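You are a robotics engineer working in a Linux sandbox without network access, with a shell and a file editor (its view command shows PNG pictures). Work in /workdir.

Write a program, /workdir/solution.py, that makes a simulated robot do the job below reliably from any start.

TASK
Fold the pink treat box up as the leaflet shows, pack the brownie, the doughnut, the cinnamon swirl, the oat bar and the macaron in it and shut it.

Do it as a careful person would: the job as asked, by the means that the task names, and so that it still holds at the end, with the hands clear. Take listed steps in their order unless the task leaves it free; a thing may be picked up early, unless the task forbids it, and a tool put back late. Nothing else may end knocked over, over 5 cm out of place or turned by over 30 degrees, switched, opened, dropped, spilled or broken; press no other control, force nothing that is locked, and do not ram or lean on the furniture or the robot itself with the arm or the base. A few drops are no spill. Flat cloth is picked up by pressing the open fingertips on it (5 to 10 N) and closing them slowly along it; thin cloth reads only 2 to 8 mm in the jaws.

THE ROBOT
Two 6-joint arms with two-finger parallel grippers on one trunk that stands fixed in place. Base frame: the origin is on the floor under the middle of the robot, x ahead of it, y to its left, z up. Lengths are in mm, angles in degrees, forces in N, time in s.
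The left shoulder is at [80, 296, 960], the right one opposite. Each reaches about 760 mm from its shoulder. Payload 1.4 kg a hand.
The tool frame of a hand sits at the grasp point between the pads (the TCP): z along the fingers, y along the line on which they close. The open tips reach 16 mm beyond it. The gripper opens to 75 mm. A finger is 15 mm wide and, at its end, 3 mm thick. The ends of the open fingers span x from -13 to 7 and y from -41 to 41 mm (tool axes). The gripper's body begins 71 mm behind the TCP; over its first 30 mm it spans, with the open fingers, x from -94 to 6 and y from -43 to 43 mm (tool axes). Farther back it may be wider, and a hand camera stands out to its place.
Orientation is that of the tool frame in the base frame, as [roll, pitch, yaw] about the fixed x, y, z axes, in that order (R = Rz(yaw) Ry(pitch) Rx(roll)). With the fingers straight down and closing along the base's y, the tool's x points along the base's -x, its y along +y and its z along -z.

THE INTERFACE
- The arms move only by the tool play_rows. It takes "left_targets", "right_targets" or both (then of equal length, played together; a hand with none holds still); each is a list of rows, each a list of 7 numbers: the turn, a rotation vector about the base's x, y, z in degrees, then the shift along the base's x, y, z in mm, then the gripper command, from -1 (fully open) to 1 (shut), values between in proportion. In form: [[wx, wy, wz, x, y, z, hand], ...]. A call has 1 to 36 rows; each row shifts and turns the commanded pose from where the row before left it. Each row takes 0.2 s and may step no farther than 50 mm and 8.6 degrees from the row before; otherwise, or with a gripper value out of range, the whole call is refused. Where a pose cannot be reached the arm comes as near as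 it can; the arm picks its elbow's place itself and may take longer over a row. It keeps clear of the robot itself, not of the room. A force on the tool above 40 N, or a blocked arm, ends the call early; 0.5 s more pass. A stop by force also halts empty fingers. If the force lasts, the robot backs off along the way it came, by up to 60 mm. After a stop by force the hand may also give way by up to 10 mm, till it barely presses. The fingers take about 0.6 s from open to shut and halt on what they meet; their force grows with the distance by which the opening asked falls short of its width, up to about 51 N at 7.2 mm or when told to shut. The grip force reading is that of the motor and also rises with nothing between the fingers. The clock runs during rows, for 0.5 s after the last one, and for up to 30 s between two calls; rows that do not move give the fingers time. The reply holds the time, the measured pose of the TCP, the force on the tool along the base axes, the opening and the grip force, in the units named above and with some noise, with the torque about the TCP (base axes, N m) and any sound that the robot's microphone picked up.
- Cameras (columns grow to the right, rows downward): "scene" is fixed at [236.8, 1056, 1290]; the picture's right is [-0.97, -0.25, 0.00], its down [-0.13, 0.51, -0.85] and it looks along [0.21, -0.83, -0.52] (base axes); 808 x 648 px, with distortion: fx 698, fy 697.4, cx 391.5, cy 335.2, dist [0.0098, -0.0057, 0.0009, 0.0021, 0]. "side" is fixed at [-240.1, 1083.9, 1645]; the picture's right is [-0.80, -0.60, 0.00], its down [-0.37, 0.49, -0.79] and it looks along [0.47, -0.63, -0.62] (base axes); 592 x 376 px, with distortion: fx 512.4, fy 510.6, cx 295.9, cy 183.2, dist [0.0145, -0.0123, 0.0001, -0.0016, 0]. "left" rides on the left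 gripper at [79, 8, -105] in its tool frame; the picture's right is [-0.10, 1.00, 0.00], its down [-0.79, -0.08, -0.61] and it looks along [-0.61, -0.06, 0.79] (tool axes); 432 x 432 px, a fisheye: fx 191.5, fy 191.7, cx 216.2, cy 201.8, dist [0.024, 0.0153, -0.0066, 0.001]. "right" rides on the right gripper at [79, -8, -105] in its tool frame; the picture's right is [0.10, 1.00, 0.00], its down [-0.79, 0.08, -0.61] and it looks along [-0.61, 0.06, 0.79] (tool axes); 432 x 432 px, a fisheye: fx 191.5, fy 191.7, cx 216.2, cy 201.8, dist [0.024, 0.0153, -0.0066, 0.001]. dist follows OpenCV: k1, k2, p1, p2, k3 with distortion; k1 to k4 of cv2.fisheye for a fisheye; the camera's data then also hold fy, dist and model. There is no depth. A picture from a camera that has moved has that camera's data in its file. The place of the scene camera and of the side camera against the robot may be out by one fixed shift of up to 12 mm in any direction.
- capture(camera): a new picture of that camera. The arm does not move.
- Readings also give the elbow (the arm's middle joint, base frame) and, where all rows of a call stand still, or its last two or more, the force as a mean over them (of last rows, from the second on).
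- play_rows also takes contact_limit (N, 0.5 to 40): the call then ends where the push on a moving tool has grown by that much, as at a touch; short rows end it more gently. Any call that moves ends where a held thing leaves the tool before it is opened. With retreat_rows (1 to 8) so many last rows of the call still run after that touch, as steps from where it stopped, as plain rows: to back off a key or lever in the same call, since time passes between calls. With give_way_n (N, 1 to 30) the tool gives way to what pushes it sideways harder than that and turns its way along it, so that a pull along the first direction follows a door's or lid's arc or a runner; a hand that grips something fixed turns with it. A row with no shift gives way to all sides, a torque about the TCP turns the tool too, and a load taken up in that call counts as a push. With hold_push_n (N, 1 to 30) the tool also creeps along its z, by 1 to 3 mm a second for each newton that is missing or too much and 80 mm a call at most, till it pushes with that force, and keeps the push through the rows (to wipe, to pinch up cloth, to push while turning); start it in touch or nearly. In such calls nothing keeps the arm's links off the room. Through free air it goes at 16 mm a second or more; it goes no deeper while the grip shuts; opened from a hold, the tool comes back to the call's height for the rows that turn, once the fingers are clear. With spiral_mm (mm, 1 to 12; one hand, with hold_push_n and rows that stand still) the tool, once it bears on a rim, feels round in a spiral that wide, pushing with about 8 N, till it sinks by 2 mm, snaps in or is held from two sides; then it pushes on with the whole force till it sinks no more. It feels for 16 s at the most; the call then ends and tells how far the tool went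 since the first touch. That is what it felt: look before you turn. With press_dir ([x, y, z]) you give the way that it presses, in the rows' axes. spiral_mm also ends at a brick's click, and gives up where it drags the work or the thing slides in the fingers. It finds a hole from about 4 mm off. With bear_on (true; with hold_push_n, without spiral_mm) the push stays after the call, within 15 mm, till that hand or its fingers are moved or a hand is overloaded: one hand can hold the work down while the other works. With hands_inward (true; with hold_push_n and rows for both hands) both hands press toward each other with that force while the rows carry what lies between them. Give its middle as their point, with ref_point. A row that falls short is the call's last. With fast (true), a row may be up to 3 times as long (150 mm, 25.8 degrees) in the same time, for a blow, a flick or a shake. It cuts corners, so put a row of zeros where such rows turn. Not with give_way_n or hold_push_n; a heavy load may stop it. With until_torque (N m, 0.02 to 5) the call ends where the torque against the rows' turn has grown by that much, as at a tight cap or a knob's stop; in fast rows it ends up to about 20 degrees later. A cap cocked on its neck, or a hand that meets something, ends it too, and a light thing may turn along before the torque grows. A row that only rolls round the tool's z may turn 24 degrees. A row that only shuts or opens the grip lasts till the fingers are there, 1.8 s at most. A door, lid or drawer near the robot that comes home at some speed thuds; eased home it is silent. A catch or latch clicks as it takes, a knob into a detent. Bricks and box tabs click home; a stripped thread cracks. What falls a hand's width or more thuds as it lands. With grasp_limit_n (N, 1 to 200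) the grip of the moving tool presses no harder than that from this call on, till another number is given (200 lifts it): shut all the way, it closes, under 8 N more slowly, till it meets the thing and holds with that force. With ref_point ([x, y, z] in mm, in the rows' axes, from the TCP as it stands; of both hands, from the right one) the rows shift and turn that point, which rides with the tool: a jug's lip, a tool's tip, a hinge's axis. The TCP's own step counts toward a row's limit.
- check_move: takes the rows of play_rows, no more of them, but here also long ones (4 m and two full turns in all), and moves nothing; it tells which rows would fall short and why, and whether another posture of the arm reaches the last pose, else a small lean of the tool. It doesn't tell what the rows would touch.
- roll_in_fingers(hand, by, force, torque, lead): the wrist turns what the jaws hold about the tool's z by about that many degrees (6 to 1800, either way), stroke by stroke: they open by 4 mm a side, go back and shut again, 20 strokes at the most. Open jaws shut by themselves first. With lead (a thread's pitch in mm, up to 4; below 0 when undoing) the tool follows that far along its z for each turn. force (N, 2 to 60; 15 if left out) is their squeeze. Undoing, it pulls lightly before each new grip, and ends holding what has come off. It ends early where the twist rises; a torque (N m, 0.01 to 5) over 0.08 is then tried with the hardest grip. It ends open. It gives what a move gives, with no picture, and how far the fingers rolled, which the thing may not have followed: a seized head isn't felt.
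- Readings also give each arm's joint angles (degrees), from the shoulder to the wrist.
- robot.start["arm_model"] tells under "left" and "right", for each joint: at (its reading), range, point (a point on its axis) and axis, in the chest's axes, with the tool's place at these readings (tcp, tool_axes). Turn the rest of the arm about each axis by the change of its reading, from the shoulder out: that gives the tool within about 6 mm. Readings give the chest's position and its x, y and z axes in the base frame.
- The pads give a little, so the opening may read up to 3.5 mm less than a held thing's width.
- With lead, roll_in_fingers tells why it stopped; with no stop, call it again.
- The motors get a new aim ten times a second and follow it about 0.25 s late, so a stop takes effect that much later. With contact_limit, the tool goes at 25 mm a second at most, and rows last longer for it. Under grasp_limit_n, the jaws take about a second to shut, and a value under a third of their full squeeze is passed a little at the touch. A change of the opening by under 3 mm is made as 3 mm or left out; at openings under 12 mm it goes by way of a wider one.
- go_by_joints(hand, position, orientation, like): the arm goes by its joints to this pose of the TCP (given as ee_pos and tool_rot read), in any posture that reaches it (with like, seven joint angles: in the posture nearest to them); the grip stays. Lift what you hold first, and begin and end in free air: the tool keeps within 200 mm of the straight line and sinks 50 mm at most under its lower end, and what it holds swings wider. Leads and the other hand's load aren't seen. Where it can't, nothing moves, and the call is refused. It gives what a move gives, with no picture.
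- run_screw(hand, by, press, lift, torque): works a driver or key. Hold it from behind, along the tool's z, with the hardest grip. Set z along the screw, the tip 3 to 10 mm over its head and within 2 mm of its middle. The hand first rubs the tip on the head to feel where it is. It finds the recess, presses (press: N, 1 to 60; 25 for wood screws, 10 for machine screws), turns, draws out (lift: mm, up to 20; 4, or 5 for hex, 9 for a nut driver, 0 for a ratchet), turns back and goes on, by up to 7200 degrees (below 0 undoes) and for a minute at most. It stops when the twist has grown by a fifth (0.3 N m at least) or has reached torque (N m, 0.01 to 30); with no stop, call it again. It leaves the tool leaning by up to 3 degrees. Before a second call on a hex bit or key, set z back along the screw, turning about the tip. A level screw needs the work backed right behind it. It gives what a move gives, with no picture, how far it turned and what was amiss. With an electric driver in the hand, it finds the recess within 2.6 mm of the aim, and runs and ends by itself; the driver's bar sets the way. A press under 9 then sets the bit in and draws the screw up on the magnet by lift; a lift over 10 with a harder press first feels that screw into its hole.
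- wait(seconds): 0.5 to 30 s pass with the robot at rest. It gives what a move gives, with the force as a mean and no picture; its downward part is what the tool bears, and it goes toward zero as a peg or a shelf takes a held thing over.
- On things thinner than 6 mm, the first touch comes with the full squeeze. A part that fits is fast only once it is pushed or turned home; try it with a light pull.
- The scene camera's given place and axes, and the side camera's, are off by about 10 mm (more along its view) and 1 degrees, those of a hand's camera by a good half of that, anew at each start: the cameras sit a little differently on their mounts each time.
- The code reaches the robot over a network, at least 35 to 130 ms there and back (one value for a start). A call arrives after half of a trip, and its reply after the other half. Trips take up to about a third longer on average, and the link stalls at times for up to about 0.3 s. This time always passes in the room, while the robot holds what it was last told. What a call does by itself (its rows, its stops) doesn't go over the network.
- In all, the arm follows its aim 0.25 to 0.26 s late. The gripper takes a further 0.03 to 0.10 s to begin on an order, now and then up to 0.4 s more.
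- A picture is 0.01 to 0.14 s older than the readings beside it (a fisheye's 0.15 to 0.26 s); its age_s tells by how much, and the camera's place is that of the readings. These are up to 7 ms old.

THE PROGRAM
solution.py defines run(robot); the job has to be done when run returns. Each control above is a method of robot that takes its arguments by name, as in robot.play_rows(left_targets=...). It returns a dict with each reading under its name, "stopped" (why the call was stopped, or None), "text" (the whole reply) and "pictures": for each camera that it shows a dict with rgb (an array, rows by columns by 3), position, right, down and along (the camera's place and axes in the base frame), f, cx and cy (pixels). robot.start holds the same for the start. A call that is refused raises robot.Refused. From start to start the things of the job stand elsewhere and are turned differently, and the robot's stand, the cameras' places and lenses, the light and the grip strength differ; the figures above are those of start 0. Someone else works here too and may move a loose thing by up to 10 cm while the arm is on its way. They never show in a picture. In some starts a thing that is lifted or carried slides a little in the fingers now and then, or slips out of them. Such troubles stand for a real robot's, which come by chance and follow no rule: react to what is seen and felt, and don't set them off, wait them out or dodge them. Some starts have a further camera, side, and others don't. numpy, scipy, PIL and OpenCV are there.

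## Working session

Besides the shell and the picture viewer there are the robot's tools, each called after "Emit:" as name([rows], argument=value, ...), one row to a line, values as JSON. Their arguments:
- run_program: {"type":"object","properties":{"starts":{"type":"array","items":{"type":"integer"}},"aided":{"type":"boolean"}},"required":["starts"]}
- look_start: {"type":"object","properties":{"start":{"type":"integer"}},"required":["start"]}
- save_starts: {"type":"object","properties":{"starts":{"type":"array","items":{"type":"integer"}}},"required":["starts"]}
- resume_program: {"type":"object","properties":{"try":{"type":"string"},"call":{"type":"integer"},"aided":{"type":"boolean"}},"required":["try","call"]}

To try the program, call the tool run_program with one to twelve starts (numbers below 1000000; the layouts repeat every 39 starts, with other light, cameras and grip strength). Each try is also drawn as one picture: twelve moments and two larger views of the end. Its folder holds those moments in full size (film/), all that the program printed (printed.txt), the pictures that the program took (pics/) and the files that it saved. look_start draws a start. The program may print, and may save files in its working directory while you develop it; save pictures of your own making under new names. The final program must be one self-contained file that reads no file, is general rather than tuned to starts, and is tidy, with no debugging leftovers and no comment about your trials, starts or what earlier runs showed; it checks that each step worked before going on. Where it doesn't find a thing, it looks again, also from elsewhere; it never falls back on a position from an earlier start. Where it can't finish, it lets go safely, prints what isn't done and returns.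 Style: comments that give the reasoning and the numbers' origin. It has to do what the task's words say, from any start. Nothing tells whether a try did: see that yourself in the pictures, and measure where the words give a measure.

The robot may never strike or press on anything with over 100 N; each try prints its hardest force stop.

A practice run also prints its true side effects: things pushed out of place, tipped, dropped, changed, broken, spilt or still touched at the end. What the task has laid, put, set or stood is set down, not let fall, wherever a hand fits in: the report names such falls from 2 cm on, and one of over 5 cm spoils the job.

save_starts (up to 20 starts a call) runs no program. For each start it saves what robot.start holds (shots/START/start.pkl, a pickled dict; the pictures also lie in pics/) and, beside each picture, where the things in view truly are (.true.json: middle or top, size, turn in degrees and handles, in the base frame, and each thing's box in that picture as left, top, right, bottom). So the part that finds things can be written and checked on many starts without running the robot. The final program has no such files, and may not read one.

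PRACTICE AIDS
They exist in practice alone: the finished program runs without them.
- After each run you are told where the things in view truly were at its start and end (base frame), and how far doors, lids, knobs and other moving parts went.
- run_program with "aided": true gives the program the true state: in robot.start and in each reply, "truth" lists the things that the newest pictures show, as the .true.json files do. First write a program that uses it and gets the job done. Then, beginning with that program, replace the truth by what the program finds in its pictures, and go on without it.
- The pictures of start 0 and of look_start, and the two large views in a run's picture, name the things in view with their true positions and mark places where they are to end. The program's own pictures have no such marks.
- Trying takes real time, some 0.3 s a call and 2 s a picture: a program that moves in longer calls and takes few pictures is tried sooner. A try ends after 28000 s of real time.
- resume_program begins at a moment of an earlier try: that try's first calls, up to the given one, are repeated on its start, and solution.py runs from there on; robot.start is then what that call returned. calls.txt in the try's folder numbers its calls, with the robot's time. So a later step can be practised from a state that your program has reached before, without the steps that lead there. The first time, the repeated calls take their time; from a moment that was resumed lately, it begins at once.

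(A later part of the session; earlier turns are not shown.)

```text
truly, at the start (base frame, mm): pink treat box middle [324.0, 129.0, 741.0], turned -12.0 degrees; brownie middle [307.0, -136.0, 766.0], turned -79.0 degrees; pink treat box inside top [324.0, 130.0, 743.0], turned -12.0 degrees; doughnut middle [391.0, -127.0, 763.0], turned -83.0 degrees; cinnamon swirl middle [476.0, -117.0, 763.0], turned -43.0 degrees; oat bar middle [342.0, -236.0, 763.0], turned 4.0 degrees; macaron middle [461.0, -222.0, 764.0], turned -83.0 degrees; pink treat box front wall middle [301.0, 25.0, 741.0], turned to -0.0 degrees (shut 90.0, open 0.0); pink treat box wall top middle [295.0, -4.0, 741.0], turned to -0.0 degrees (shut 90.0, open 0.0); pink treat box inner wall middle [289.0, -32.0, 741.0], turned to -0.0 degrees (shut 90.0, open 0.0); pink treat box left front ear middle [181.0, 53.0, 741.0], turned to -0.0 degrees (shut 90.0, open 0.0); serving board middle [396.0, -182.0, 746.0], turned -83.0 degrees; pink treat box left side middle [204.0, 155.0, 741.0], turned to 0.0 degrees (shut 90.0, open 0.0); pink treat box right front ear middle [422.0, 0.0, 741.0], turned to -0.0 degrees (shut 90.0, open 0.0); pink treat box right side middle [444.0, 102.0, 741.0], turned to 0.0 degrees (shut 90.0, open 0.0); pink treat box back wall middle [347.0, 232.0, 741.0], turned to -0.0 degrees (shut 90.0, open 0.0)
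truly, at the end (base frame, mm): pink treat box middle [384.0, 89.0, 741.0], turned -1.0 degrees; brownie middle [338.0, 74.0, 757.0], turned -91.0 degrees; pink treat box inside top [384.0, 90.0, 743.0], turned -1.0 degrees; doughnut middle [335.0, 134.0, 754.0], turned -81.0 degrees; cinnamon swirl middle [435.0, 133.0, 754.0], turned 123.0 degrees; oat bar middle [424.0, 73.0, 754.0], turned -1.0 degrees; macaron middle [385.0, 137.0, 755.0], turned 6.0 degrees; serving board middle [396.0, -182.0, 746.0], turned -83.0 degrees; pink treat box left back ear middle [318.0, 166.0, 768.0], turned to 89.6 degrees (shut 90.0, open 0.0); pink treat box back wall middle [385.0, 169.0, 768.0], turned to 87.9 degrees (shut 90.0, open 0.0); pink treat box right back ear middle [452.0, 164.0, 768.0], turned to 89.5 degrees (shut 90.0, open 0.0); pink treat box lid middle [384.0, 96.0, 793.0], turned to 93.3 degrees (shut 90.0, open 0.0); pink treat box left lid wing middle [293.0, 94.0, 773.0], turned to 94.6 degrees (shut 90.0, open 0.0); pink treat box left side middle [287.0, 90.0, 768.0], turned to 89.5 degrees (shut 90.0, open 0.0); red t-shirt middle [423.0, 790.0, 742.0], its own corners (two of the hem, then the upper outer ends) [[189.0, 627.0, 742.0], [194.0, 960.0, 742.0], [542.0, 1040.0, 743.0], [534.0, 535.0, 743.0]], the middle of its top edge [626.0, 786.0, 742.0], 100% lying open; pink treat box right lid wing middle [475.0, 91.0, 773.0], turned to 92.8 degrees (shut 90.0, open 0.0)
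truly, parts that move: pink treat box front wall turns from 90 (shut) to 0 (open) degrees: -0 at the start, -0.1 to 91.1 on the way, 89.5 at the end; pink treat box wall top turns from 90 (shut) to 0 (open) degrees: -0 at the start, -0.1 to 91.9 on the way, 88.3 at the end; pink treat box inner wall turns from 90 (shut) to 0 (open) degrees: -0 at the start, -0 to 124.4 on the way, 90.9 at the end; pink treat box left front ear turns from 90 (shut) to 0 (open) degrees: -0 at the start, -0.5 to 153.3 on the way, 89.6 at the end; pink treat box left side turns from 90 (shut) to 0 (open) degrees: 0 at the start, 0 to 134.2 on the way, 89.5 at the end; pink treat box right front ear turns from 90 (shut) to 0 (open) degrees: -0 at the start, -1.2 to 153.6 on the way, 89.6 at the end; pink treat box right side turns from 90 (shut) to 0 (open) degrees: 0 at the start, 0 to 135 on the way, 89.5 at the end; pink treat box back wall turns from 90 (shut) to 0 (open) degrees: -0 at the start, -0.5 to 90.5 on the way, 87.9 at the end
pack treat 2 of 5: right arm: stopped in row 9 (right hand): the held thing left the tool; the commanded pose is now the measured one
pack treat 4 of 5: right arm: stopped in row 5 (right hand): the held thing left the tool; the commanded pose is now the measured one
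pack treat 4 of 5: right arm: stopped in row 16 (right hand): the held thing left the tool; the commanded pose is now the measured one
The box is folded, packed and shut.
```

```bash
cd /workdir && ls src tools && wc -l src/*.py && cat runs/116_start211/printed.txt | tail -30 && grep -n -i "block\|force" runs/116_start211/calls.txt | head -40; tail -5 runs/116_start211/calls.txt | cut -c1-300
```

```text
src:
1_geom.py
2_blank.py
3_calib.py
4_arm.py
5_box.py
6_fold.py
7_walls.py
8a_treats.py
8b_pack.py
8c_shut.py
9_job.py

tools:
build.py
chk.py
ed.py
fitbody.py
fitguard.py
kq.py
last.sh
layouts.py
lg
lg.sh
lib.py
mont.py
names.py
pics.py
show.py
sights.py
strokes.py
table.py
tang.py
tcal.py
teval.py
tfit.py
tlabel.py
top.py
tplan.py
tput.py
ts.py
ttrack.py
tv.py
   207 src/1_geom.py
   278 src/2_blank.py
    84 src/3_calib.py
   188 src/4_arm.py
   127 src/5_box.py
   220 src/6_fold.py
   142 src/7_walls.py
   150 src/8a_treats.py
   310 src/8b_pack.py
   101 src/8c_shut.py
   275 src/9_job.py
  2082 total
pack treat 4 of 5: right arm: stopped in row 19 (right hand): the arm was blocked; the commanded pose is now the measured one
pack treat 4 of 5: right arm: stopped in row 15 (right hand): the arm was blocked; the commanded pose is now the measured one
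pack treat 4 of 5: right arm: stopped in row 14 (right hand): the arm was blocked; the commanded pose is now the measured one
pack treat 4 of 5: right arm: stopped in row 15 (right hand): the arm was blocked; the commanded pose is now the measured one
Not done: pack treat 4 of 5, pack treat 5 of 5, shut the lid
762 1240.2 s go_by_joints
763 1241.4 s play_rows
764 1242.1 s go_by_joints
765 1243.5 s play_rows
766 1246.5 s play_rows
```

View /workdir/runs/116_start211/film.png

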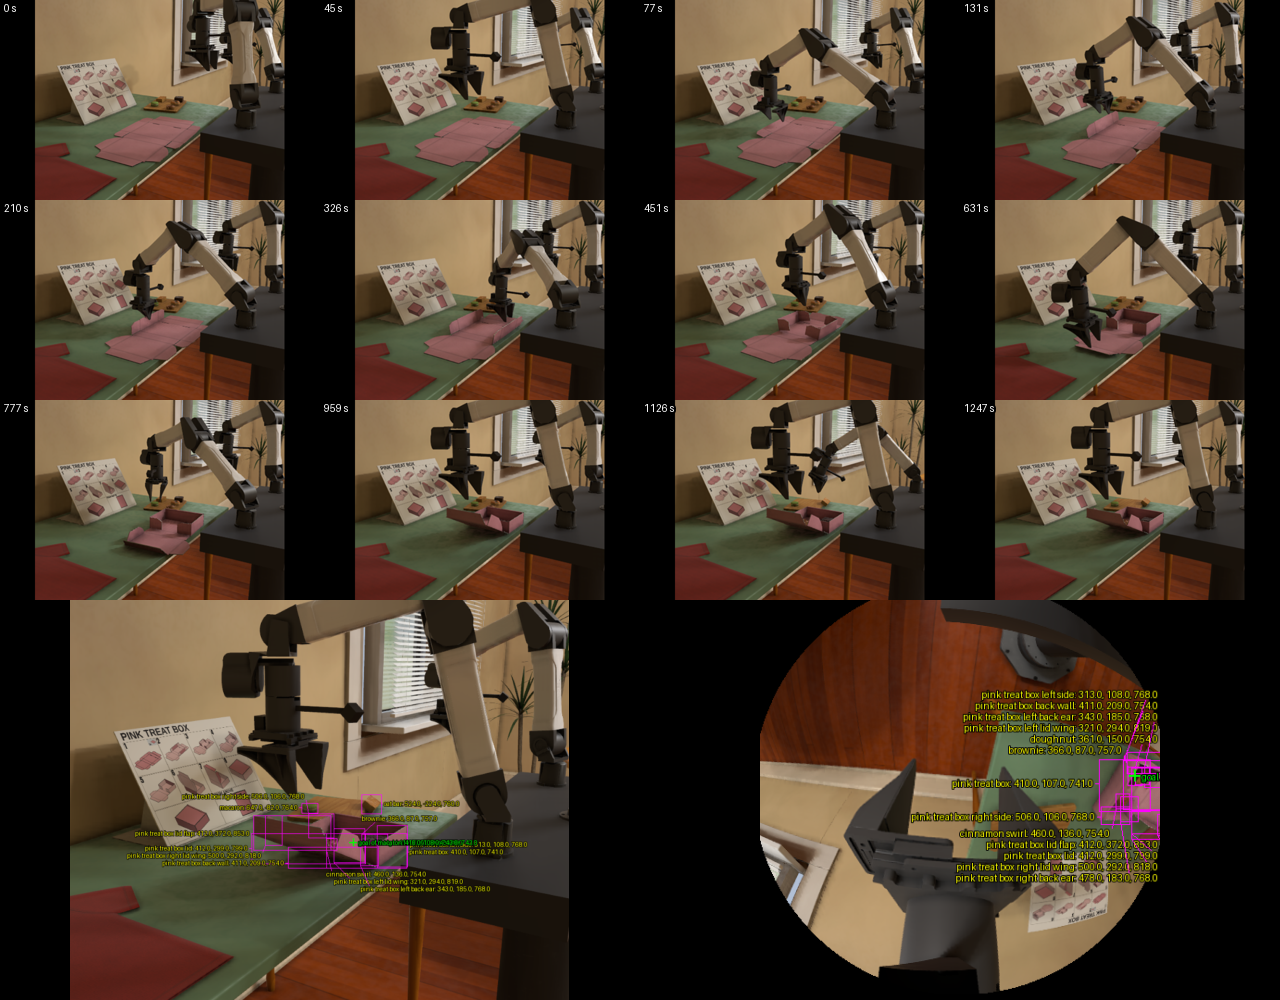

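```bash
cd /workdir && cat src/4_arm.py src/8b_pack.py
```

```text
# ------------------------------------------------------------------------- moving the arms

OPEN = 75.0                         # widest opening of the jaws


class Link:
    """The robot, with its newest readings and the sounds heard so far."""

    def __init__(self, robot):
        self.robot, self.readings, self.sounds = robot, robot.start, ""
        self.food = False                           # whether treats may lie in or over the box
        self.lose_commands()

    def read(self, side):
        turned = Rotation.from_euler("xyz", self.readings[side + "_tool_rot"], degrees=True)
        return pose(turned.as_matrix(), self.readings[side + "_ee_pos"])

    def lose_commands(self):
        """After a stop both arms are commanded to where they are, give or take some millimetres."""
        self.commands, self.adrift = {side: self.read(side) for side in MOUNT}, set(MOUNT)

    def call(self, control, **arguments):
        try:
            reply = getattr(self.robot, control)(**arguments)
        except self.robot.Refused as refusal:
            raise Stopped(str(refusal)) from refusal
        if "left_ee_pos" in reply:
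            self.readings = reply
        self.sounds += str(reply.get("heard", ""))
        return reply

    def capture(self, camera):
        return View(self.call("capture", camera=camera)["pictures"][camera], self.food)

    def wait(self, seconds):
        self.call("wait", seconds=seconds)


class Arm:
    """One arm, moved in true poses by way of its calibration."""

    def __init__(self, link, side):
        self.link, self.side, self.calibration = link, side, Calibration(side)
        self.target, self.opening = self.now, self.gap

    def reading(self, name):
        return self.link.readings[f"{self.side}_{name}"]

    @property
    def read(self):
        return self.link.read(self.side)

    @property
    def now(self):
        return self.calibration.true(self.read)

    @property
    def gap(self):
        return self.reading("finger_gap")

    @property
    def pressing(self):
        """How hard the hand presses down."""
        return self.reading("ft_force")[2]

    def margin(self, T):
        """Positive where the arm can take a pose: the degrees left, with 2 mm counting as one."""
        q, stretch = solve(self.side, shift(*-self.calibration.foot) @ T)
        q = q - self.calibration.offsets
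        return min(*(q - JOINT_MIN), *(JOINT_MAX - q), stretch / 2,
                   trunk_clearance(self.side, forward(self.side, q)) / 2)

    def trim(self, asked, wanted):
        """The next push to ask for: near the trunk the arm is up to twice as stiff as reckoned."""
        return np.clip(asked + np.clip(0.6 * (wanted - self.pressing), -8, 9), -6, wanted + 7)

    def view(self):
        self.link.wait(0.5)                         # a picture is older than the readings beside it
        view = self.link.capture(self.side)
        view.pose = self.calibration.camera(self.read, view.pose)
        return view

    def rows_to(self, target, opening, pace, twirl):
        """The rows that take the commanded pose to a true pose.

        Near full stretch the elbow has to turn much faster, and would set the hand swinging."""
        def remaining():
            return np.r_[rotvec(goal @ inv(command)), (goal - command)[:3, 3]]

        self.target, self.opening = target, opening
        command, goal = self.link.commands[self.side], self.calibration.read(target)
        elbow = abs(joints(self.side, goal)[2] - joints(self.side, command)[2])
        count = max(1, norm(remaining()[:3]) / twirl, max(norm(remaining()[3:]), 3 * elbow) / pace)
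        for left in range(int(np.ceil(count)), 0, -1):
            row = np.round(remaining() / left, 1)           # as the robot rounds them
            command[:] = pose(turn(row[:3]) @ command[:3, :3], command[:3, 3] + row[3:])
            yield np.r_[row, np.clip(1 - 2 * opening / OPEN, -1, 1)].tolist()

    def follow(self, way, pace=25.0, twirl=7.0, squeeze=None):
        """Go through (pose, opening) pairs, by at most pace mm and twirl degrees a row."""
        legs, rows = zip(*[(leg, row) for leg, stop in enumerate(way)
                           for row in self.rows_to(*stop, pace, twirl)])
        limit, gap = {"grasp_limit_n": squeeze} if squeeze else {}, self.gap
        for i in range(0, len(rows), 36):
            reply = self.link.call("play_rows", **{self.side + "_targets": list(rows[i:i + 36])},
                                   **limit)
            why = reply["stopped"] or next((reply[k] for k in reply if "out of reach" in k), None)
            if why:
                self.link.lose_commands()
                # What only yields or slides in the jaws counts as lost too.  The opening tells
                # whether it is: at once for a treat, and in check_grip for card.
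                eased = re.search(r"row (\d+).*held thing left", why)
                if not eased or self.link.food and abs(self.gap - gap) > 2:
                    raise Stopped(f"{self.side} arm: {why}")
                return self.follow(way[legs[:i + int(eased[1])][-1]:], pace, twirl)

    def move(self, target, opening=None, rows=1, **options):
        """Go to a pose, and stay there for the rest of the rows."""
        self.follow([(target, self.opening if opening is None else opening)] * rows, **options)

    def check_grip(self, what, least, most):
        """Wait until the jaws have come to rest, and see that they hold something that thick."""
        for _ in range(6):
            before = self.gap
            self.move(self.target)
            if abs(self.gap - before) < 0.4:
                break
        if not least < self.gap < most:
            raise Stopped(f"the {what} is not between the fingers")

    def above(self, T, height):
        """The pose with the tips over T's at that height, as upright as the reach allows."""
        tips = np.maximum(apply(T, TIP), (-np.inf, -np.inf, TABLE + height))
        upright = Rotation.align_vectors([-EZ], [T[:3, 2]])[0].as_matrix() @ T[:3, :3]
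        outward = bearing(tips - MOUNT[self.side])
        options = [tool_at(hanging(yaw, lean, outward) @ DOWN @ upright, tips)
                   for lean in range(0, 61, 5) for yaw in (0, -8, 8, -16, 16, -30, 30)]
        return max(options, key=lambda option: min(9, self.margin(option)))

    def travel(self, target, opening, height=80, pace=45, squeeze=200):
        """Up to a height over the table, across and down to the target."""
        stations = [self.now, self.above(self.now, height), self.above(target, height), target]
        way = []
        for leg, (a, b) in enumerate(zip(stations, stations[1:])):
            # Turning joint by joint never crosses a limit; the tips are kept on their line.
            qa, qb = joints(self.side, a), joints(self.side, b)
            for k in np.linspace(0, 1, int(np.abs(qb - qa).max() / 7.5) + 2)[1:]:
                T = forward(self.side, qa + k * (qb - qa))
                off = apply((1 - k) * a + k * b - T, TIP)
                T = shift(*(np.maximum(off, 0) * EZ if leg == 1 else off)) @ T
                short = 10 - trunk_clearance(self.side, self.calibration.read(T))
                way.append((shift(np.clip(short, 0, 40) * (k < 1), 0, 0) @ T,
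                            opening if leg else self.opening))
        self.follow(way, pace, 8.3, squeeze)

    def park(self):
        """Out of the way of the other arm and of the cameras."""
        rest = vec(320, 440, 950) if self.side == "left" else vec(300, -400, 930)
        if norm(apply(self.now, TIP) - rest) > 30:
            self.travel(tool_at(hanging(), rest), OPEN, 150)

    def anchor(self):
        """In free air, make the commanded pose known again: rows only ever add to it.

        A stop shifts it, and so may a long, hard push."""
        if self.side in self.link.adrift or norm((self.now - self.target)[:3, 3]) > 3:
            here = self.calibration.read(self.now)
            angles = Rotation.from_matrix(here[:3, :3]).as_euler("xyz", degrees=True)
            self.link.call("go_by_joints", hand=self.side, position=here[:3, 3].tolist(),
                           orientation=angles.tolist(), like=self.reading("joint angles"))
            self.link.commands[self.side] = here
            self.link.adrift.discard(self.side)

    def withdraw(self):
        """Let go, back out along the fingers and move away from the other hand."""
        aside = shift(0, np.sign(MOUNT[self.side][1] - self.now[1, 3]) * 70, 0)
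        for _ in range(3):
            with suppress(Stopped):
                if apply(self.now, TIP)[2] < TABLE + 110:
                    gap = OPEN if self.gap > 1 else 0
                    self.move(self.now @ shift(0, 0, -4), gap, rows=3, squeeze=200)
                    self.move(shift(0, 0, 25) @ self.now @ shift(0, 0, -45), pace=12)
                self.move(self.above(aside @ self.now, 130))
                return self.anchor()
            with suppress(Stopped):
                self.anchor()




# -------------------------------------------------------------------------------- packing

GRASP = vec(-3, 0, 6)               # where between the pads a treat's middle is held
GENTLE = 4                          # N; soft food keeps a dent from about 7 N on
FIRST = operator.itemgetter(0)


def reach(arm, T):
    """An arm's least margin on its way down to a pose."""
    return min(arm.margin(shift(0, 0, z) @ T) for z in (0, 40, 85))


class Packer:
    """Finds the treats and carries them into the box."""

    def __init__(self, box, room, left, right):
        self.box, self.room, self.arms = box, room, (right, left)
        self.waiting = [Treat(name) for name in TREATS]
        self.packed = {}                            # treat: its pose in the box's frame
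        self.lost = []                              # those that have slipped, in order
        self.shunned = []                           # poses at which a hand has been stopped
        self.board = box.pose @ shift(40, -250, 0)  # until it is seen: the table before the box

    def in_box(self, place):
        return (np.abs(apply(inv(self.box.pose), (*place[:2], 0))[:2]) < (96.5, 79)).all()

    def level(self, place):
        """Height of what a treat at that place lies on."""
        on_board = (np.abs(apply(inv(self.board), (*place[:2], 0))[:2]) < BOARD).all()
        return TABLE + (CARD if self.in_box(place) else BOARD_HEIGHT * on_board)

    def around(self, T, half):
        return np.maximum(apply(T, footprint(half)), (self.room.edge, -np.inf, 0))

    def fallen(self, treat):
        return treat.pose is not None and self.in_box(treat.pose[:2, 3])

    def update(self, sight, treats, region=None):
        """Note where treats show, and give those that do.  Unknown ones are sought in the region."""
        seen = []
        for treat in itertools.filterfalse(self.fallen, treats):
            T, shown = treat.pose, False
            if T is not None:
                T, _, share = sight.fit(treat, place_of(T), T[2, 3])
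                shown = share > 0.45 and apart(T, treat.pose) < 18
            if not shown and (T is not None or region is not None):
                place = sight.search(sight.chance[treat.name], treat.half, TABLE + 25,
                                     range(0, treat.symmetry, 15),
                                     region if T is None else self.around(treat.pose, (150,)))
                T, share, _ = sight.fit(treat, place, self.level(place))
                shown = share > 0.55 and sight.lost is treat if self.in_box(place) else share > 0.27
            if shown and sight.covers(treat, T):
                treat.pose = T
                treat.opening = min(OPEN, treat.width + (12 if self.fallen(treat) else 24))
                seen.append(treat)
        return seen

    def sight(self, arm):
        return Sight(arm, [treat for treat in self.others(None) if treat in self.packed])

    def look_down(self, T):
        """Look at a place from 30 cm above it, with the right hand unless it is out of reach."""
        def options():
            for arm, lean in itertools.product(self.arms, (0, 8, -8, 16, -16, 24, 32)):
                out = bearing(T[:3, 3] - MOUNT[arm.side])
                yield arm, tool_at(hanging(out, lean, out), T[:3, 3], vec(58, 0, 200))

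        arm, target = max(options(), key=lambda option: min(5, Arm.margin(*option)))
        self.go(arm, target, 130)
        if not (self.lost and self.in_box(T[:2, 3])):
            return self.sight(arm)
        self.box.look(arm)
        return self.sight(arm).inside(self.box.pose, self.lost[-1])

    def go(self, arm, target, height):
        for other in self.arms:
            if other is not arm:
                other.park()
        arm.travel(target, OPEN, height)
        arm.anchor()

    def survey(self):
        """Find the board and all waiting treats, looking farther afield while one is missing."""
        for _ in range(3):
            before, sight = self.board, self.look_down(self.board)
            self.board = planar(*sight.search(sight.wood, BOARD, TABLE + BOARD_HEIGHT,
                                              range(0, 180, 4), self.around(before, (380,))), TABLE)
            if apart(self.board, before) < 50:
                break
        near, inside = self.around(self.board, BOARD + 90), self.around(self.box.pose, (90, 75))
        afield = np.r_[self.around(self.board, BOARD + 160), self.around(self.box.pose, (200,))]
        corners = [self.board @ shift(*130 * polar(angle), 0) for angle in range(45, 360, 90)]
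        self.update(sight, self.waiting, near)
        for T, region in [(self.box.pose, inside), *((T, near) for T in corners),
                          *((T, afield) for T in (self.box.pose @ shift(0, -50, 0), *corners))]:
            if any(treat.pose is None for treat in self.waiting):
                self.update(self.look_down(T), self.waiting, region)

    def others(self, treat):
        for other, place in self.packed.items():
            other.pose = self.box.pose @ place
        return [t for t in (*self.waiting, *self.packed) if t is not treat and t.pose is not None]

    def free_place(self, treat, frame, half, wish, spacing):
        """The pose nearest to a wished (x, y, yaw) at which a treat lies within a rectangle and
        apart from the others.  It is given in the box's frame."""
        steps, choices = np.array(list(itertools.product(*[range(-100, 101, 5)] * 2, [0]))), []
        for yaw in (0, 90):
            T = planar(*wish) @ planar(0, 0, yaw)
            outlines = apply(T, footprint(treat.half, 10)) + steps[:, None]
            room = (half - np.abs(outlines[..., :2])).min(axis=(1, 2))
            for other in self.others(treat):
                room = np.minimum(room, other.distance(apply(frame, outlines)) - spacing)
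            cost = norm(steps) + yaw / 2 - 50 * room.clip(None, 0)
            choices.append((cost.min(), shift(*steps[cost.argmin()]) @ T))
        return inv(self.box.pose) @ frame @ min(choices, key=FIRST)[1]

    def slot(self, treat):
        """Its place in the 166 by 126 mm that the wings, the flap and the back ears leave."""
        return self.free_place(treat, self.box.pose @ shift(0, 3, CARD), (83, 63), (*treat.slot, 0), 3)

    def relay(self, treat):
        """A place on the board from which the left hand can take it over."""
        wish = inv(self.board) @ planar(380, 30, -45)
        return self.free_place(treat, self.board @ shift(0, 0, BOARD_HEIGHT), BOARD - 12,
                               (*wish[:2, 3].clip(45 - BOARD, BOARD - 45), yaw_of(wish)), 25)

    def ease(self, treat, arm, T, gap):
        """How freely a hand comes down to T: its clearance in mm, unless the reach is tighter.

        Card gives way, so the walls may be brushed."""
        margin = reach(arm, T)
        if margin < 2:
            return margin - 12
        hand = apply(T, np.r_[finger(gap, 1), finger(gap, -1)])
        x, y, z = apply(inv(self.box.pose), hand).T
        inward = np.minimum(95 - np.abs(x), 72.5 - np.abs(y - 1.7))
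        walls = distance(np.c_[inward if self.in_box(T[:2, 3]) else -10 - inward, z - 57])
        lid = distance(np.c_[np.abs(x) - 100, 120 - y, z - 50 - 0.52 * (y - 79)])   # with its wings
        failures = sum(norm(rotvec(inv(bad) @ T)) < 20 and apart(bad, T) < 25
                       for bad in self.shunned)
        return min(9, margin, walls + 3, lid,
                   *(t.distance(hand) for t in self.others(treat))) - 4 * failures

    def release(self, treat, arm, grip, goal):
        """The best way to set a held treat down: its ease, and the hand's pose in the box's frame.

        Where the reach asks for it, the treat is set down a little aslant.  Up to a lean of 30
        degrees the camera stays over the walls."""
        out = bearing(apply(self.box.pose, goal[:3, 3]) - MOUNT[arm.side]) - self.box.place[2]
        options = []
        for tilt in (tilt for tilt in (0, 8, 16) if -grip[2, 2] > cos(31 - tilt)):
            T = pose(turn(vec(*polar(out - 90), 0), tilt) @ goal[:3, :3], goal[:3, 3])
            T = shift(0, 0, goal[2, 3] - apply(T, footprint(treat.half))[:, 2].min()) @ T
            # Held, the treat is centred between the fingers, which then barely need to open.
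            options += [(self.ease(treat, arm, self.box.pose @ hand, treat.width - 1) - tilt / 8, hand)
                        for hand in T @ treat.turns @ grip]
        return max(options, key=FIRST)

    def plan(self, treat, goal):
        """The best way to move a treat: its ease, the arm, and the grip in the treat's frame."""
        plans = []
        for lean, arm in itertools.product((-8, 0, 7, 14, 22, 30), self.arms):
            # The fingers' lowest corner stays 3.5 mm over what the treat lies on.
            height = 3.5 + 10 * cos(lean) + 10 * sin(abs(lean))
            grips = treat.turns @ tool_at(hanging(0, lean), height * EZ, GRASP)
            take, grip = max(((self.ease(treat, arm, treat.pose @ grip, treat.opening), grip)
                              for grip in grips), key=FIRST)
            leave = self.release(treat, arm, grip, goal)[0]
            plans.append((min(take, leave) - abs(lean - 15) / 20, arm, grip))
        return max(plans, key=FIRST)

    def rake(self, treat):
        """Draw a treat that is too far to be gripped toward the right arm, with two fingertips.

        They stay 9 mm high: the stretched arm sags by up to 5, and must not hook the board."""
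        arm, out = self.arms[0], bearing(treat.pose[:3, 3] - MOUNT["right"])
        frame = planar(*treat.pose[:2, 3], out, treat.pose[2, 3])
        far = apply(inv(frame) @ treat.pose, footprint(treat.half))[:, 0].max()

        def behind(lean, pull, z):
            return frame @ tool_at(hanging(0, lean), (far + 12 + lean / 3 - pull, 0, z), TIP + 7 * EX)

        lean = max(range(0, 61, 5), key=lambda lean: min(5, reach(arm, behind(lean, 0, 9))))
        treat.pose = None
        self.go(arm, behind(lean, 0, 50), 85)
        arm.follow([(behind(lean, *spot), 22) for spot in ((0, 50), (0, 9), (95, 9), (85, 60))],
                   pace=8)

    def aim(self, treat, ease, arm, grip):
        """Bring the hand over a treat, and give the grip unless the plan no longer holds.

        The treat may be moved meanwhile, so the last look is from just over the treats' tops."""
        T = treat.pose @ grip
        self.go(arm, shift(0, 0, 70) @ T, 85)
        for z, treats in ((70, self.waiting), (32, [treat])):
            arm.move(shift(0, 0, z) @ T, pace=15)
            if self.fallen(treat):                  # a wall may hide it now, so go by the box
                lying = inv(self.box.pose) @ treat.pose
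                self.box.look(arm)
                treat.pose = self.box.pose @ lying
            elif treat not in self.update(self.sight(arm), treats):
                treat.pose = None
                self.shunned.append(T)
                return None
            grip = min(treat.turns @ grip, key=lambda grip: norm(rotvec(inv(T) @ treat.pose @ grip)))
            before, T = T, treat.pose @ grip
            if apart(T, before) > 15 or self.ease(treat, arm, T, treat.opening) < min(ease - 3, 1):
                return None
        return grip

    def pick(self, treat, arm, T):
        """Grip a treat and lift it.  Jaws that close further on the way show that it slips."""
        arm.follow([(shift(0, 0, z) @ T, treat.opening) for z in (32, 32, 15, 0, 0)], pace=15)
        arm.move(T, 0, rows=6, squeeze=GENTLE)
        arm.check_grip(treat.name, treat.width - 16, treat.width + 8)
        gap = arm.gap
        for z in (15, 80):
            arm.move(shift(0, 0, z) @ T, pace=15)
            arm.check_grip(treat.name, gap - 3, gap + 3)

    def put(self, treat, arm, grip, goal):
        """Carry the held treat over the wall, set it down and see that it lies there.

        It goes high enough to clear the wall even if it has slid down to the fingertips."""
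        box, gap = self.box, arm.gap
        on_board = not self.in_box(apply(box.pose, goal[:3, 3]))
        for tries_left in (3, 2, 1, 0):
            ease, release = self.release(treat, arm, grip, goal)
            if ease < -9 or not tries_left:
                raise Stopped("the box has moved")
            arm.travel(shift(0, 0, 85) @ box.pose @ release, 0, 92, pace=25, squeeze=GENTLE)
            if on_board or box.look(arm) < 20 and reach(arm, box.pose @ release) > 1.5:
                break
        if arm.gap < gap - 10:
            raise Stopped(f"the {treat.name} has slipped")
        T = box.pose @ release
        arm.follow([(shift(0, 0, z) @ T, 0) for z in (85, 12, 5, 0, -1)], pace=15)
        arm.follow([(T, gap + 9)] * 4 + [(shift(0, 0, 80) @ T, gap + 9)], pace=15)
        sight = Sight(arm)
        if sight.chance["card"][sight.mask(T @ inv(grip), treat.hull) > 0].mean() > 0.55:
            raise Stopped(f"the {treat.name} does not lie in its place")
        return release @ inv(grip)

    def put_back(self, treat, arm, taken):
        """Set a treat that is still held down where it was taken, so that it does not fall."""
        for _ in range(3):
            with suppress(Stopped):
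                if arm.opening == 0 and arm.gap > 15:
                    arm.anchor()
                    arm.move(arm.now, squeeze=GENTLE)
                    arm.check_grip(treat.name, 15, OPEN)
                    arm.travel(shift(0, 0, 10) @ taken, 0, 92, pace=20, squeeze=GENTLE)
                    arm.follow([(taken, 0)] * 2 + [(taken, treat.opening)] * 4)

    def move(self, treat, goal):
        """Carry a treat to a pose in the box's frame, and give the pose at which it then lies.

        Gives None, and leaves it alone, if from close by it lies otherwise than was thought."""
        ease, arm, grip = self.plan(treat, goal)
        taken = None
        try:
            grip = self.aim(treat, ease, arm, grip)
            if grip is None:
                return None
            taken, treat.pose = treat.pose @ grip, None
            self.pick(treat, arm, taken)
            return self.put(treat, arm, grip, goal)
        except MISHAPS:
            self.shunned.append(arm.target)
            if taken is not None:
                self.lost.append(treat)
                self.put_back(treat, arm, taken)
            raise

    def straighten(self, treat):
        """Move a treat that has slipped into the box to its place, if need be and fingers fit."""
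        goal, lying = self.slot(treat), inv(self.box.pose) @ treat.pose
        if apart(goal, lying) > 10 and self.lost.count(treat) < 3 and self.plan(treat, goal)[0] > -9:
            return self.move(treat, goal)
        return lying

    def pack_one(self):
        """Pack the first treat that can go straight in; while none can, bring one nearer."""
        for least in [-3] * 7 + [-9] * 2:               # of ease; in the end a tight fit will do
            if any(treat.pose is None for treat in self.waiting):
                self.survey()
            seen = [treat for treat in self.waiting if treat.pose is not None]
            if not seen:
                raise Stopped(f"the {self.waiting[0].name} is not in sight")
            fallen = next(filter(self.fallen, seen), None)
            ready = fallen or next((t for t in seen if self.plan(t, self.slot(t))[0] > least), None)
            away = {treat: norm((treat.pose[:3, 3] - MOUNT["right"])[:2]) for treat in seen}
            treat, lying = ready or min(seen, key=away.get), None
            if fallen:
                print(f"The {treat.name} has slipped into the box.")
                lying = self.straighten(treat)
            elif ready:
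                lying = self.move(treat, self.slot(treat))
            elif self.plan(treat, self.relay(treat))[0] > least:
                self.move(treat, self.relay(treat))
            elif away[treat] > 450 and treat.pose[0, 3] > self.room.edge + 140:
                self.rake(treat)
            if lying is not None:
                self.waiting.remove(treat)
                self.packed[treat] = lying
                return
        raise Stopped(f"the {treat.name} cannot be gripped")
```

```bash
cd /workdir && cat src/9_job.py; cat tools/build.py; ls runs/116_start211; sed -n '640,766p' runs/116_start211/calls.txt | awk '{printf "%s %s %s; ", $1,$2,$4}'
```

```text
# -------------------------------------------------------------------------------- the job

# Calibration poses: how far from the arm's foot they are centred, then for each the hand's
# (yaw, lean, toward) and the fingertips' (ahead, left, height).  They spread all joint angles.
LOOKS = {
    "left": (340, [(0, 0, 0, -20, 30, 150), (80, 0, 0, 0, -40, 110), (80, 30, 0, 60, 20, 80),
                   (0, 30, 90, 0, 100, 80), (0, 30, -90, 20, -70, 80), (-70, 20, 180, -20, 50, 90),
                   (-85, 25, 0, 90, 60, 80), (-85, 0, 0, 40, 20, 50)]),
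    "right": (420, [(0, 0, 0, 0, -60, 130), (50, 0, 0, 20, -70, 110), (45, 25, -55, 60, -90, 90),
                    (0, 25, 0, 100, -40, 110), (0, 35, 0, 140, 10, 75), (-40, 30, -30, 90, -20, 75),
                    (-50, 25, 70, 50, 10, 90), (-50, 0, 0, 20, 20, 80)])}


class Job:
    """The steps of the job.  Each one raises Stopped unless it is seen to have worked."""

    def __init__(self, robot):
        self.link = Link(robot)
        self.left, self.right = Arm(self.link, "left"), Arm(self.link, "right")
        self.box = self.room = self.packer = None

    def calibrate(self, arm, box_sigma):
        centre, looks = LOOKS[arm.side]
        azimuth = bearing(self.box.pose[:3, 3] - MOUNT[arm.side])
        frame, shots = planar(*MOUNT[arm.side][:2], azimuth, TABLE) @ shift(centre, 0, 0), []
        arm.anchor()
        for yaw, lean, toward, *spot in looks:
            options = [frame @ tool_at(hanging(k * yaw, k * lean, toward), spot)
                       for k in (1, 0.85, 0.7, 0.5)]
            arm.travel(max(options, key=lambda T: min(5, arm.margin(T))), OPEN)
            self.link.wait(0.5)
            shots.append((self.link.capture(arm.side), arm.read))
        arm.calibration, self.box.pose = calibrate(arm.side, shots, self.box.pose,
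                                                   self.box.angles, box_sigma)
        return [view for view, _ in shots]

    def survey(self):
        cameras = list(self.link.robot.start["pictures"])
        place = find_blank([self.link.capture(camera) for camera in cameras])
        if place is None:
            raise Stopped("the blank is not in sight")
        self.box = Box(self.link, place)
        views = self.calibrate(self.left, (40, 40, 5))
        self.left.park()
        views += [self.box.register(camera) for camera in cameras if camera not in MOUNT]
        self.room = Room([self.left.view(), self.right.view(), *views], self.box.pose)

    def draw_near(self, hinge):
        """Slide the box under a fingertip until the left hand can work at hinge(box)."""
        arm, box = self.left, self.box

        def ease(place):
            return hinge(Box(self.link, planar(*place, TABLE))).ease

        for least in (4, 1, 1, 1):
            if ease(box.place) > least:
                return
            places = [box.place + (x, y, 0) for x in range(-180, 61, 20) for y in range(-80, 161, 20)
                      if box.place[0] + x > self.room.edge + 85]
            cost = self.room.crowding(places, box.angles) + norm(places - box.place) / 15
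            goal = places[np.argmin(cost - [3 * ease(place) for place in places])]
            upright = hanging(bearing(box.pose[:3, 3] - MOUNT["left"]))
            R = arm.above(tool_at(upright, apply(box.pose, (0, 30, 0))), 60)[:3, :3]

            def spot(place, z):
                return tool_at(R, apply(planar(*place, TABLE), (0, 30, z)))

            box.approach(arm, lambda: spot(box.place, 60), 0)
            # 10 N of pressure; the table's friction then takes about 5.5 N to overcome.
            force = vec(*5.5 * polar(bearing(goal - box.place)), -10)
            route = self.room.route(box.place, goal, box.angles)
            arm.follow([(spot(box.place, 8), 0)]
                       + [(loaded("left", spot(box.place, 1), force * EZ), 0)] * 3
                       + [(loaded("left", spot(place, 1), force), 0) for place in route], pace=10)
            arm.follow([(shift(0, 0, z) @ arm.now, 0) for z in (0, 5, 70)])
            box.pose = planar(*goal, TABLE)
            box.look(arm)
        raise Stopped("the blank does not slide")

    def carry(self, goal):
        """Slide the box to a place by the upright panel that the left hand holds."""
        arm, box = self.left, self.box
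        grip = inv(box.pose) @ arm.target
        arm.follow([(planar(*place, TABLE) @ grip, 0)
                    for place in self.room.route(box.place, goal, box.angles)])
        box.pose = planar(*goal, TABLE)

    def bring(self, least_y, tolerance=(15, 25, 8), spot=None):
        """Move the box to its working place by its right side, unless it is there."""
        arm, box = self.left, self.box
        goal = self.room.place(box.angles, least_y, spot)

        def right_side(box):
            return Hinge(box, arm, (96.5, 0), 0, [(0, 0, 30), (0, 0, 70)])

        for slack in (1, 1.5, 2, 3):
            if (np.abs(box.place - goal) / tolerance < slack).all():
                return
            self.right.park()
            self.draw_near(right_side)
            hinge = right_side(box)
            hinge.way_round = max((1, -1), key=lambda way: min(
                arm.margin(planar(*place, TABLE) @ tool_at(hanging(90 * way), (96.5, 0, 30)))
                for place in (box.place, goal)))
            u = 40 * cos(box.angles["right side"])
            hinge.approach(0, u, 70, TIP, 40, 115)
            arm.follow([(hinge.at(0, u, 32), 40), (hinge.at(0, 0, 32), 0)], squeeze=25)
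            arm.check_grip("right side", *ONE_LAYER)
            self.carry(goal)
            arm.follow([(hinge.at(0, u, z), 40) for z in (32, 32, 32, 75)], squeeze=200)
            box.look(arm)
        raise Stopped("the box does not come to its working place")

    def fold_flap(self, name, least_y, top, seconds):
        """Fold a flap from flat.  One that points at the robot is lifted farther out."""
        flap, near = Flap(self.box, self.left, name), name.startswith("left")
        if flap.angle < 18:
            if near:
                self.bring(least_y, (6, 40, 3), flap.edge)
            flap.lift()
        flap.pinch()
        if near:
            self.carry(self.room.place({**self.box.angles, name: 90}, least_y))
        flap.overfold(top, seconds)
        return flap

    def fold_side(self, name):
        if name == "right side":
            self.draw_near(lambda box: Flap(box, self.left, name))
        else:
            self.bring(190)
        self.fold_flap(name, 190, 136, 6)
        self.box.check(name, 65)

    def calibrate_right(self):
        self.bring(190)
        self.left.park()
        self.calibrate(self.right, (0.5, 0.5, 0.1))
        self.right.park()

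    def lift_inner_wall(self):
        self.bring(190)
        Flap(self.box, self.left, "inner wall").lift()

    def fold_ear(self, name):
        # The farther out the table's edge keeps the box, the more it has to be before the arm.
        self.bring(190 + 2 * max(0, self.room.edge - 285), (20, 20, 10))
        fold_ear(self.box, self.left, name)
        self.box.check(name, 60)

    def raise_front(self):
        if self.box.angles["inner wall"] < 12:
            self.lift_inner_wall()
        self.bring(190, (25, 30, 12))
        pin_base(self.box, self.left)
        raise_front_wall(self.box, self.right)
        self.right.park()
        self.left.move(shift(0, 15, 90) @ self.left.now)
        self.box.check("front wall", 25)

    def lock_front(self):
        box, left, right = self.box, self.left, self.right
        if box.angles["wall top"] > 80:             # a hand was stopped only after the click
            return
        self.bring(140)
        pin_base(box, left)
        hinge = Hinge(box, right, (-55, -79), -90, [(-35, 70, 80), (0, 0, 60), (0, 0, 17)], CANTS[3:])
        square = {name: 90 for name in PANELS if name.endswith(("side", "ear", "front wall"))}
        self.link.sounds, sprung = "", None
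        try:
            roll_inner_wall(hinge)
            sprung = box.angles, box.ranges
            box.angles, box.ranges = {**box.angles, **square, "wall top": 55, "inner wall": 121}, {}
            left.follow([(shift(*box.pose[:3, :3] @ away) @ left.now, 0)
                         for away in ((0, 0, 8), (0, 25, 80), (65, 25, 80))])
            for y in (-75, -78, -72, -75):
                if press_wall_top(box, left, 70, y, hinge) and "click" in self.link.sounds:
                    break
        finally:
            if "click" in self.link.sounds:
                box.angles.update({"wall top": 88, "inner wall": 92})
            elif sprung:
                box.angles, box.ranges = sprung
            rise = TABLE + 90 - apply(left.now, TIP)[2]
            left.follow([(shift(0, y, rise) @ left.now, 0) for y in (10, 130)])
            if hinge.where(TIP)[1] < 45:
                let_front_wall_go(hinge)
        right.park()
        if "click" not in self.link.sounds:
            raise Stopped("the tabs have not clicked")

    def fold_lid_part(self, name):
        self.bring(140, (20, 40, 10))
        if name == "flap":
            # Left at about 55 degrees, it keeps clear of the wings, and is tucked in later.
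            self.fold_flap(name, 140, 108, 0)
            self.box.check(name, 35)
        else:
            self.fold_flap(name, 140, 125, 2).flatten(160 if name == "right wing" else 150)
            self.box.check(name, 72)

    def raise_back(self):
        self.bring(140, (20, 40, 10))
        crease_back_wall(self.box, self.left)
        press_wall_top(self.box, self.left, 0, -76)   # each grip on it eases the tabs out a little

    def pack(self):
        self.bring(100, (45, 45, 20) if self.packer else (20, 20, 10))
        self.packer = self.packer or Packer(self.box, self.room, self.left, self.right)
        self.link.food = True
        self.packer.pack_one()

    def shut(self):
        box, lid = self.box, Lid(self.box, self.left, self.right)
        self.right.park()
        if box.angles["lid"] < 10:
            self.bring(100, (40, 40, 15))
        lid.swing_over()
        try:
            lid.tuck()
            lid.press_home()
        finally:
            box.expect({"back wall": (89, 35, 90), "lid": (91, 25, 93), "flap": (88, 30, 90)})
        lid.look_from_front()
        self.right.park()
        box.check("lid", 175 - box.angles["back wall"])

    def steps(self):
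        """(what is done, method, arguments), in order."""
        return [("find the blank", self.survey),
                ("fold the right side", self.fold_side, "right side"),
                ("calibrate the right arm", self.calibrate_right),
                ("fold the left side", self.fold_side, "left side"),
                ("lift the inner wall's edge", self.lift_inner_wall),
                *((f"fold the {where} ear", self.fold_ear, f"{where} ear")
                  for where in ("right front", "left front", "left back", "right back")),
                ("raise the front wall", self.raise_front),
                ("lock the front wall", self.lock_front),
                *((f"fold the lid's {name}", self.fold_lid_part, name)
                  for name in ("flap", "right wing", "left wing")),
                ("raise the back wall", self.raise_back),
                *((f"pack treat {i + 1} of 5", self.pack) for i in range(len(TREATS))),
                ("shut the lid", self.shut)]

    def clear_hands(self):
        for action in (Arm.withdraw, Arm.park):
            for arm in sorted((self.left, self.right), key=lambda a: -a.now[2, 3]):
                try:
                    action(arm)
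                except Stopped as why:
                    print(why)

    def attempt(self, what, method, *arguments):
        """Try a step up to four times, and tell whether it has worked."""
        for retry in range(4):
            try:
                if retry and self.room:
                    self.box.search(self.left.view())
                method(*arguments)
                return True
            except MISHAPS as why:
                print(f"{what}: {why}")
                self.clear_hands()
        return False


def run(robot):
    job = Job(robot)
    steps = job.steps()
    for i, step in enumerate(steps):
        if not job.attempt(*step):
            print("Not done:", ", ".join(what for what, *_ in steps[i:]))
            return
    print("The box is folded, packed and shut.")
"""build.py [final | LAST [RESUME-prefix]]"""
import glob,sys
s=''.join(open(f).read() for f in sorted(glob.glob('/workdir/src/*.py'))); a=sys.argv[1:]
if a!=['final']: s+=open('/workdir/dev/hook.py').read()+f"LAST={a[0] if a else 99}; RESUME={(a[1] if a[1:] else '')!r}\n"
open('/workdir/solution.py','w').write(s); compile(s,'solution.py','exec'); print(s.count('\n'),'lines; longest',max(map(len,s.split('# ====')[0].split('\n'))))
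calls.txt
film
film.png
pics
printed.txt
solution.py
640 1047.8 play_rows; 641 1048.8 wait; 642 1048.9 capture; 643 1051.4 play_rows; 644 1053.9 play_rows; 645 1055.0 wait; 646 1055.0 capture; 647 1061.8 play_rows; 648 1062.5 play_rows; 649 1063.6 wait; 650 1063.6 capture; 651 1068.0 play_rows; 652 1068.8 play_rows; 653 1069.8 wait; 654 1069.9 capture; 655 1071.3 play_rows; 656 1072.3 wait; 657 1072.4 capture; 658 1074.6 play_rows; 659 1078.4 play_rows; 660 1079.2 play_rows; 661 1080.1 play_rows; 662 1080.9 play_rows; 663 1082.5 play_rows; 664 1083.2 play_rows; 665 1089.5 play_rows; 666 1090.5 wait; 667 1090.6 capture; 668 1093.1 play_rows; 669 1095.6 play_rows; 670 1096.7 wait; 671 1096.7 capture; 672 1104.5 play_rows; 673 1111.7 play_rows; 674 1114.9 play_rows; 675 1116.0 wait; 676 1116.0 capture; 677 1119.0 play_rows; 678 1125.9 play_rows; 679 1129.0 play_rows; 680 1130.1 wait; 681 1130.1 capture; 682 1133.9 play_rows; 683 1134.9 wait; 684 1135.0 capture; 685 1140.8 play_rows; 686 1142.1 play_rows; 687 1142.8 go_by_joints; 688 1144.0 play_rows; 689 1145.2 play_rows; 690 1146.7 play_rows; 691 1147.5 go_by_joints; 692 1148.6 play_rows; 693 1150.0 play_rows; 694 1150.8 go_by_joints; 695 1151.9 play_rows; 696 1153.2 play_rows; 697 1153.9 go_by_joints; 698 1155.5 play_rows; 699 1159.0 play_rows; 700 1160.0 wait; 701 1160.0 capture; 702 1160.1 capture; 703 1160.2 capture; 704 1163.7 play_rows; 705 1164.8 wait; 706 1164.8 capture; 707 1168.5 play_rows; 708 1169.6 wait; 709 1169.6 capture; 710 1174.3 play_rows; 711 1175.3 play_rows; 712 1176.1 go_by_joints; 713 1177.2 play_rows; 714 1178.4 play_rows; 715 1179.2 go_by_joints; 716 1180.6 play_rows; 717 1184.6 play_rows; 718 1185.7 wait; 719 1185.7 capture; 720 1185.8 capture; 721 1185.9 capture; 722 1189.4 play_rows; 723 1190.5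 wait; 724 1190.5 capture; 725 1194.3 play_rows; 726 1195.3 wait; 727 1195.4 capture; 728 1199.7 play_rows; 729 1200.5 play_rows; 730 1201.2 go_by_joints; 731 1201.8 play_rows; 732 1202.6 go_by_joints; 733 1204.0 play_rows; 734 1205.1 play_rows; 735 1206.6 play_rows; 736 1207.3 go_by_joints; 737 1208.5 play_rows; 738 1209.9 play_rows; 739 1210.7 go_by_joints; 740 1211.8 play_rows; 741 1212.6 go_by_joints; 742 1214.0 play_rows; 743 1217.4 play_rows; 744 1218.4 wait; 745 1218.5 capture; 746 1218.6 capture; 747 1218.7 capture; 748 1222.2 play_rows; 749 1223.2 wait; 750 1223.3 capture; 751 1227.0 play_rows; 752 1228.0 wait; 753 1228.1 capture; 754 1232.4 play_rows; 755 1233.2 play_rows; 756 1233.8 go_by_joints; 757 1234.5 play_rows; 758 1235.2 go_by_joints; 759 1236.5 play_rows; 760 1237.7 play_rows; 761 1239.4 play_rows; 762 1240.2 go_by_joints; 763 1241.4 play_rows; 764 1242.1 go_by_joints; 765 1243.5 play_rows; 766 1246.5 play_rows; 
```

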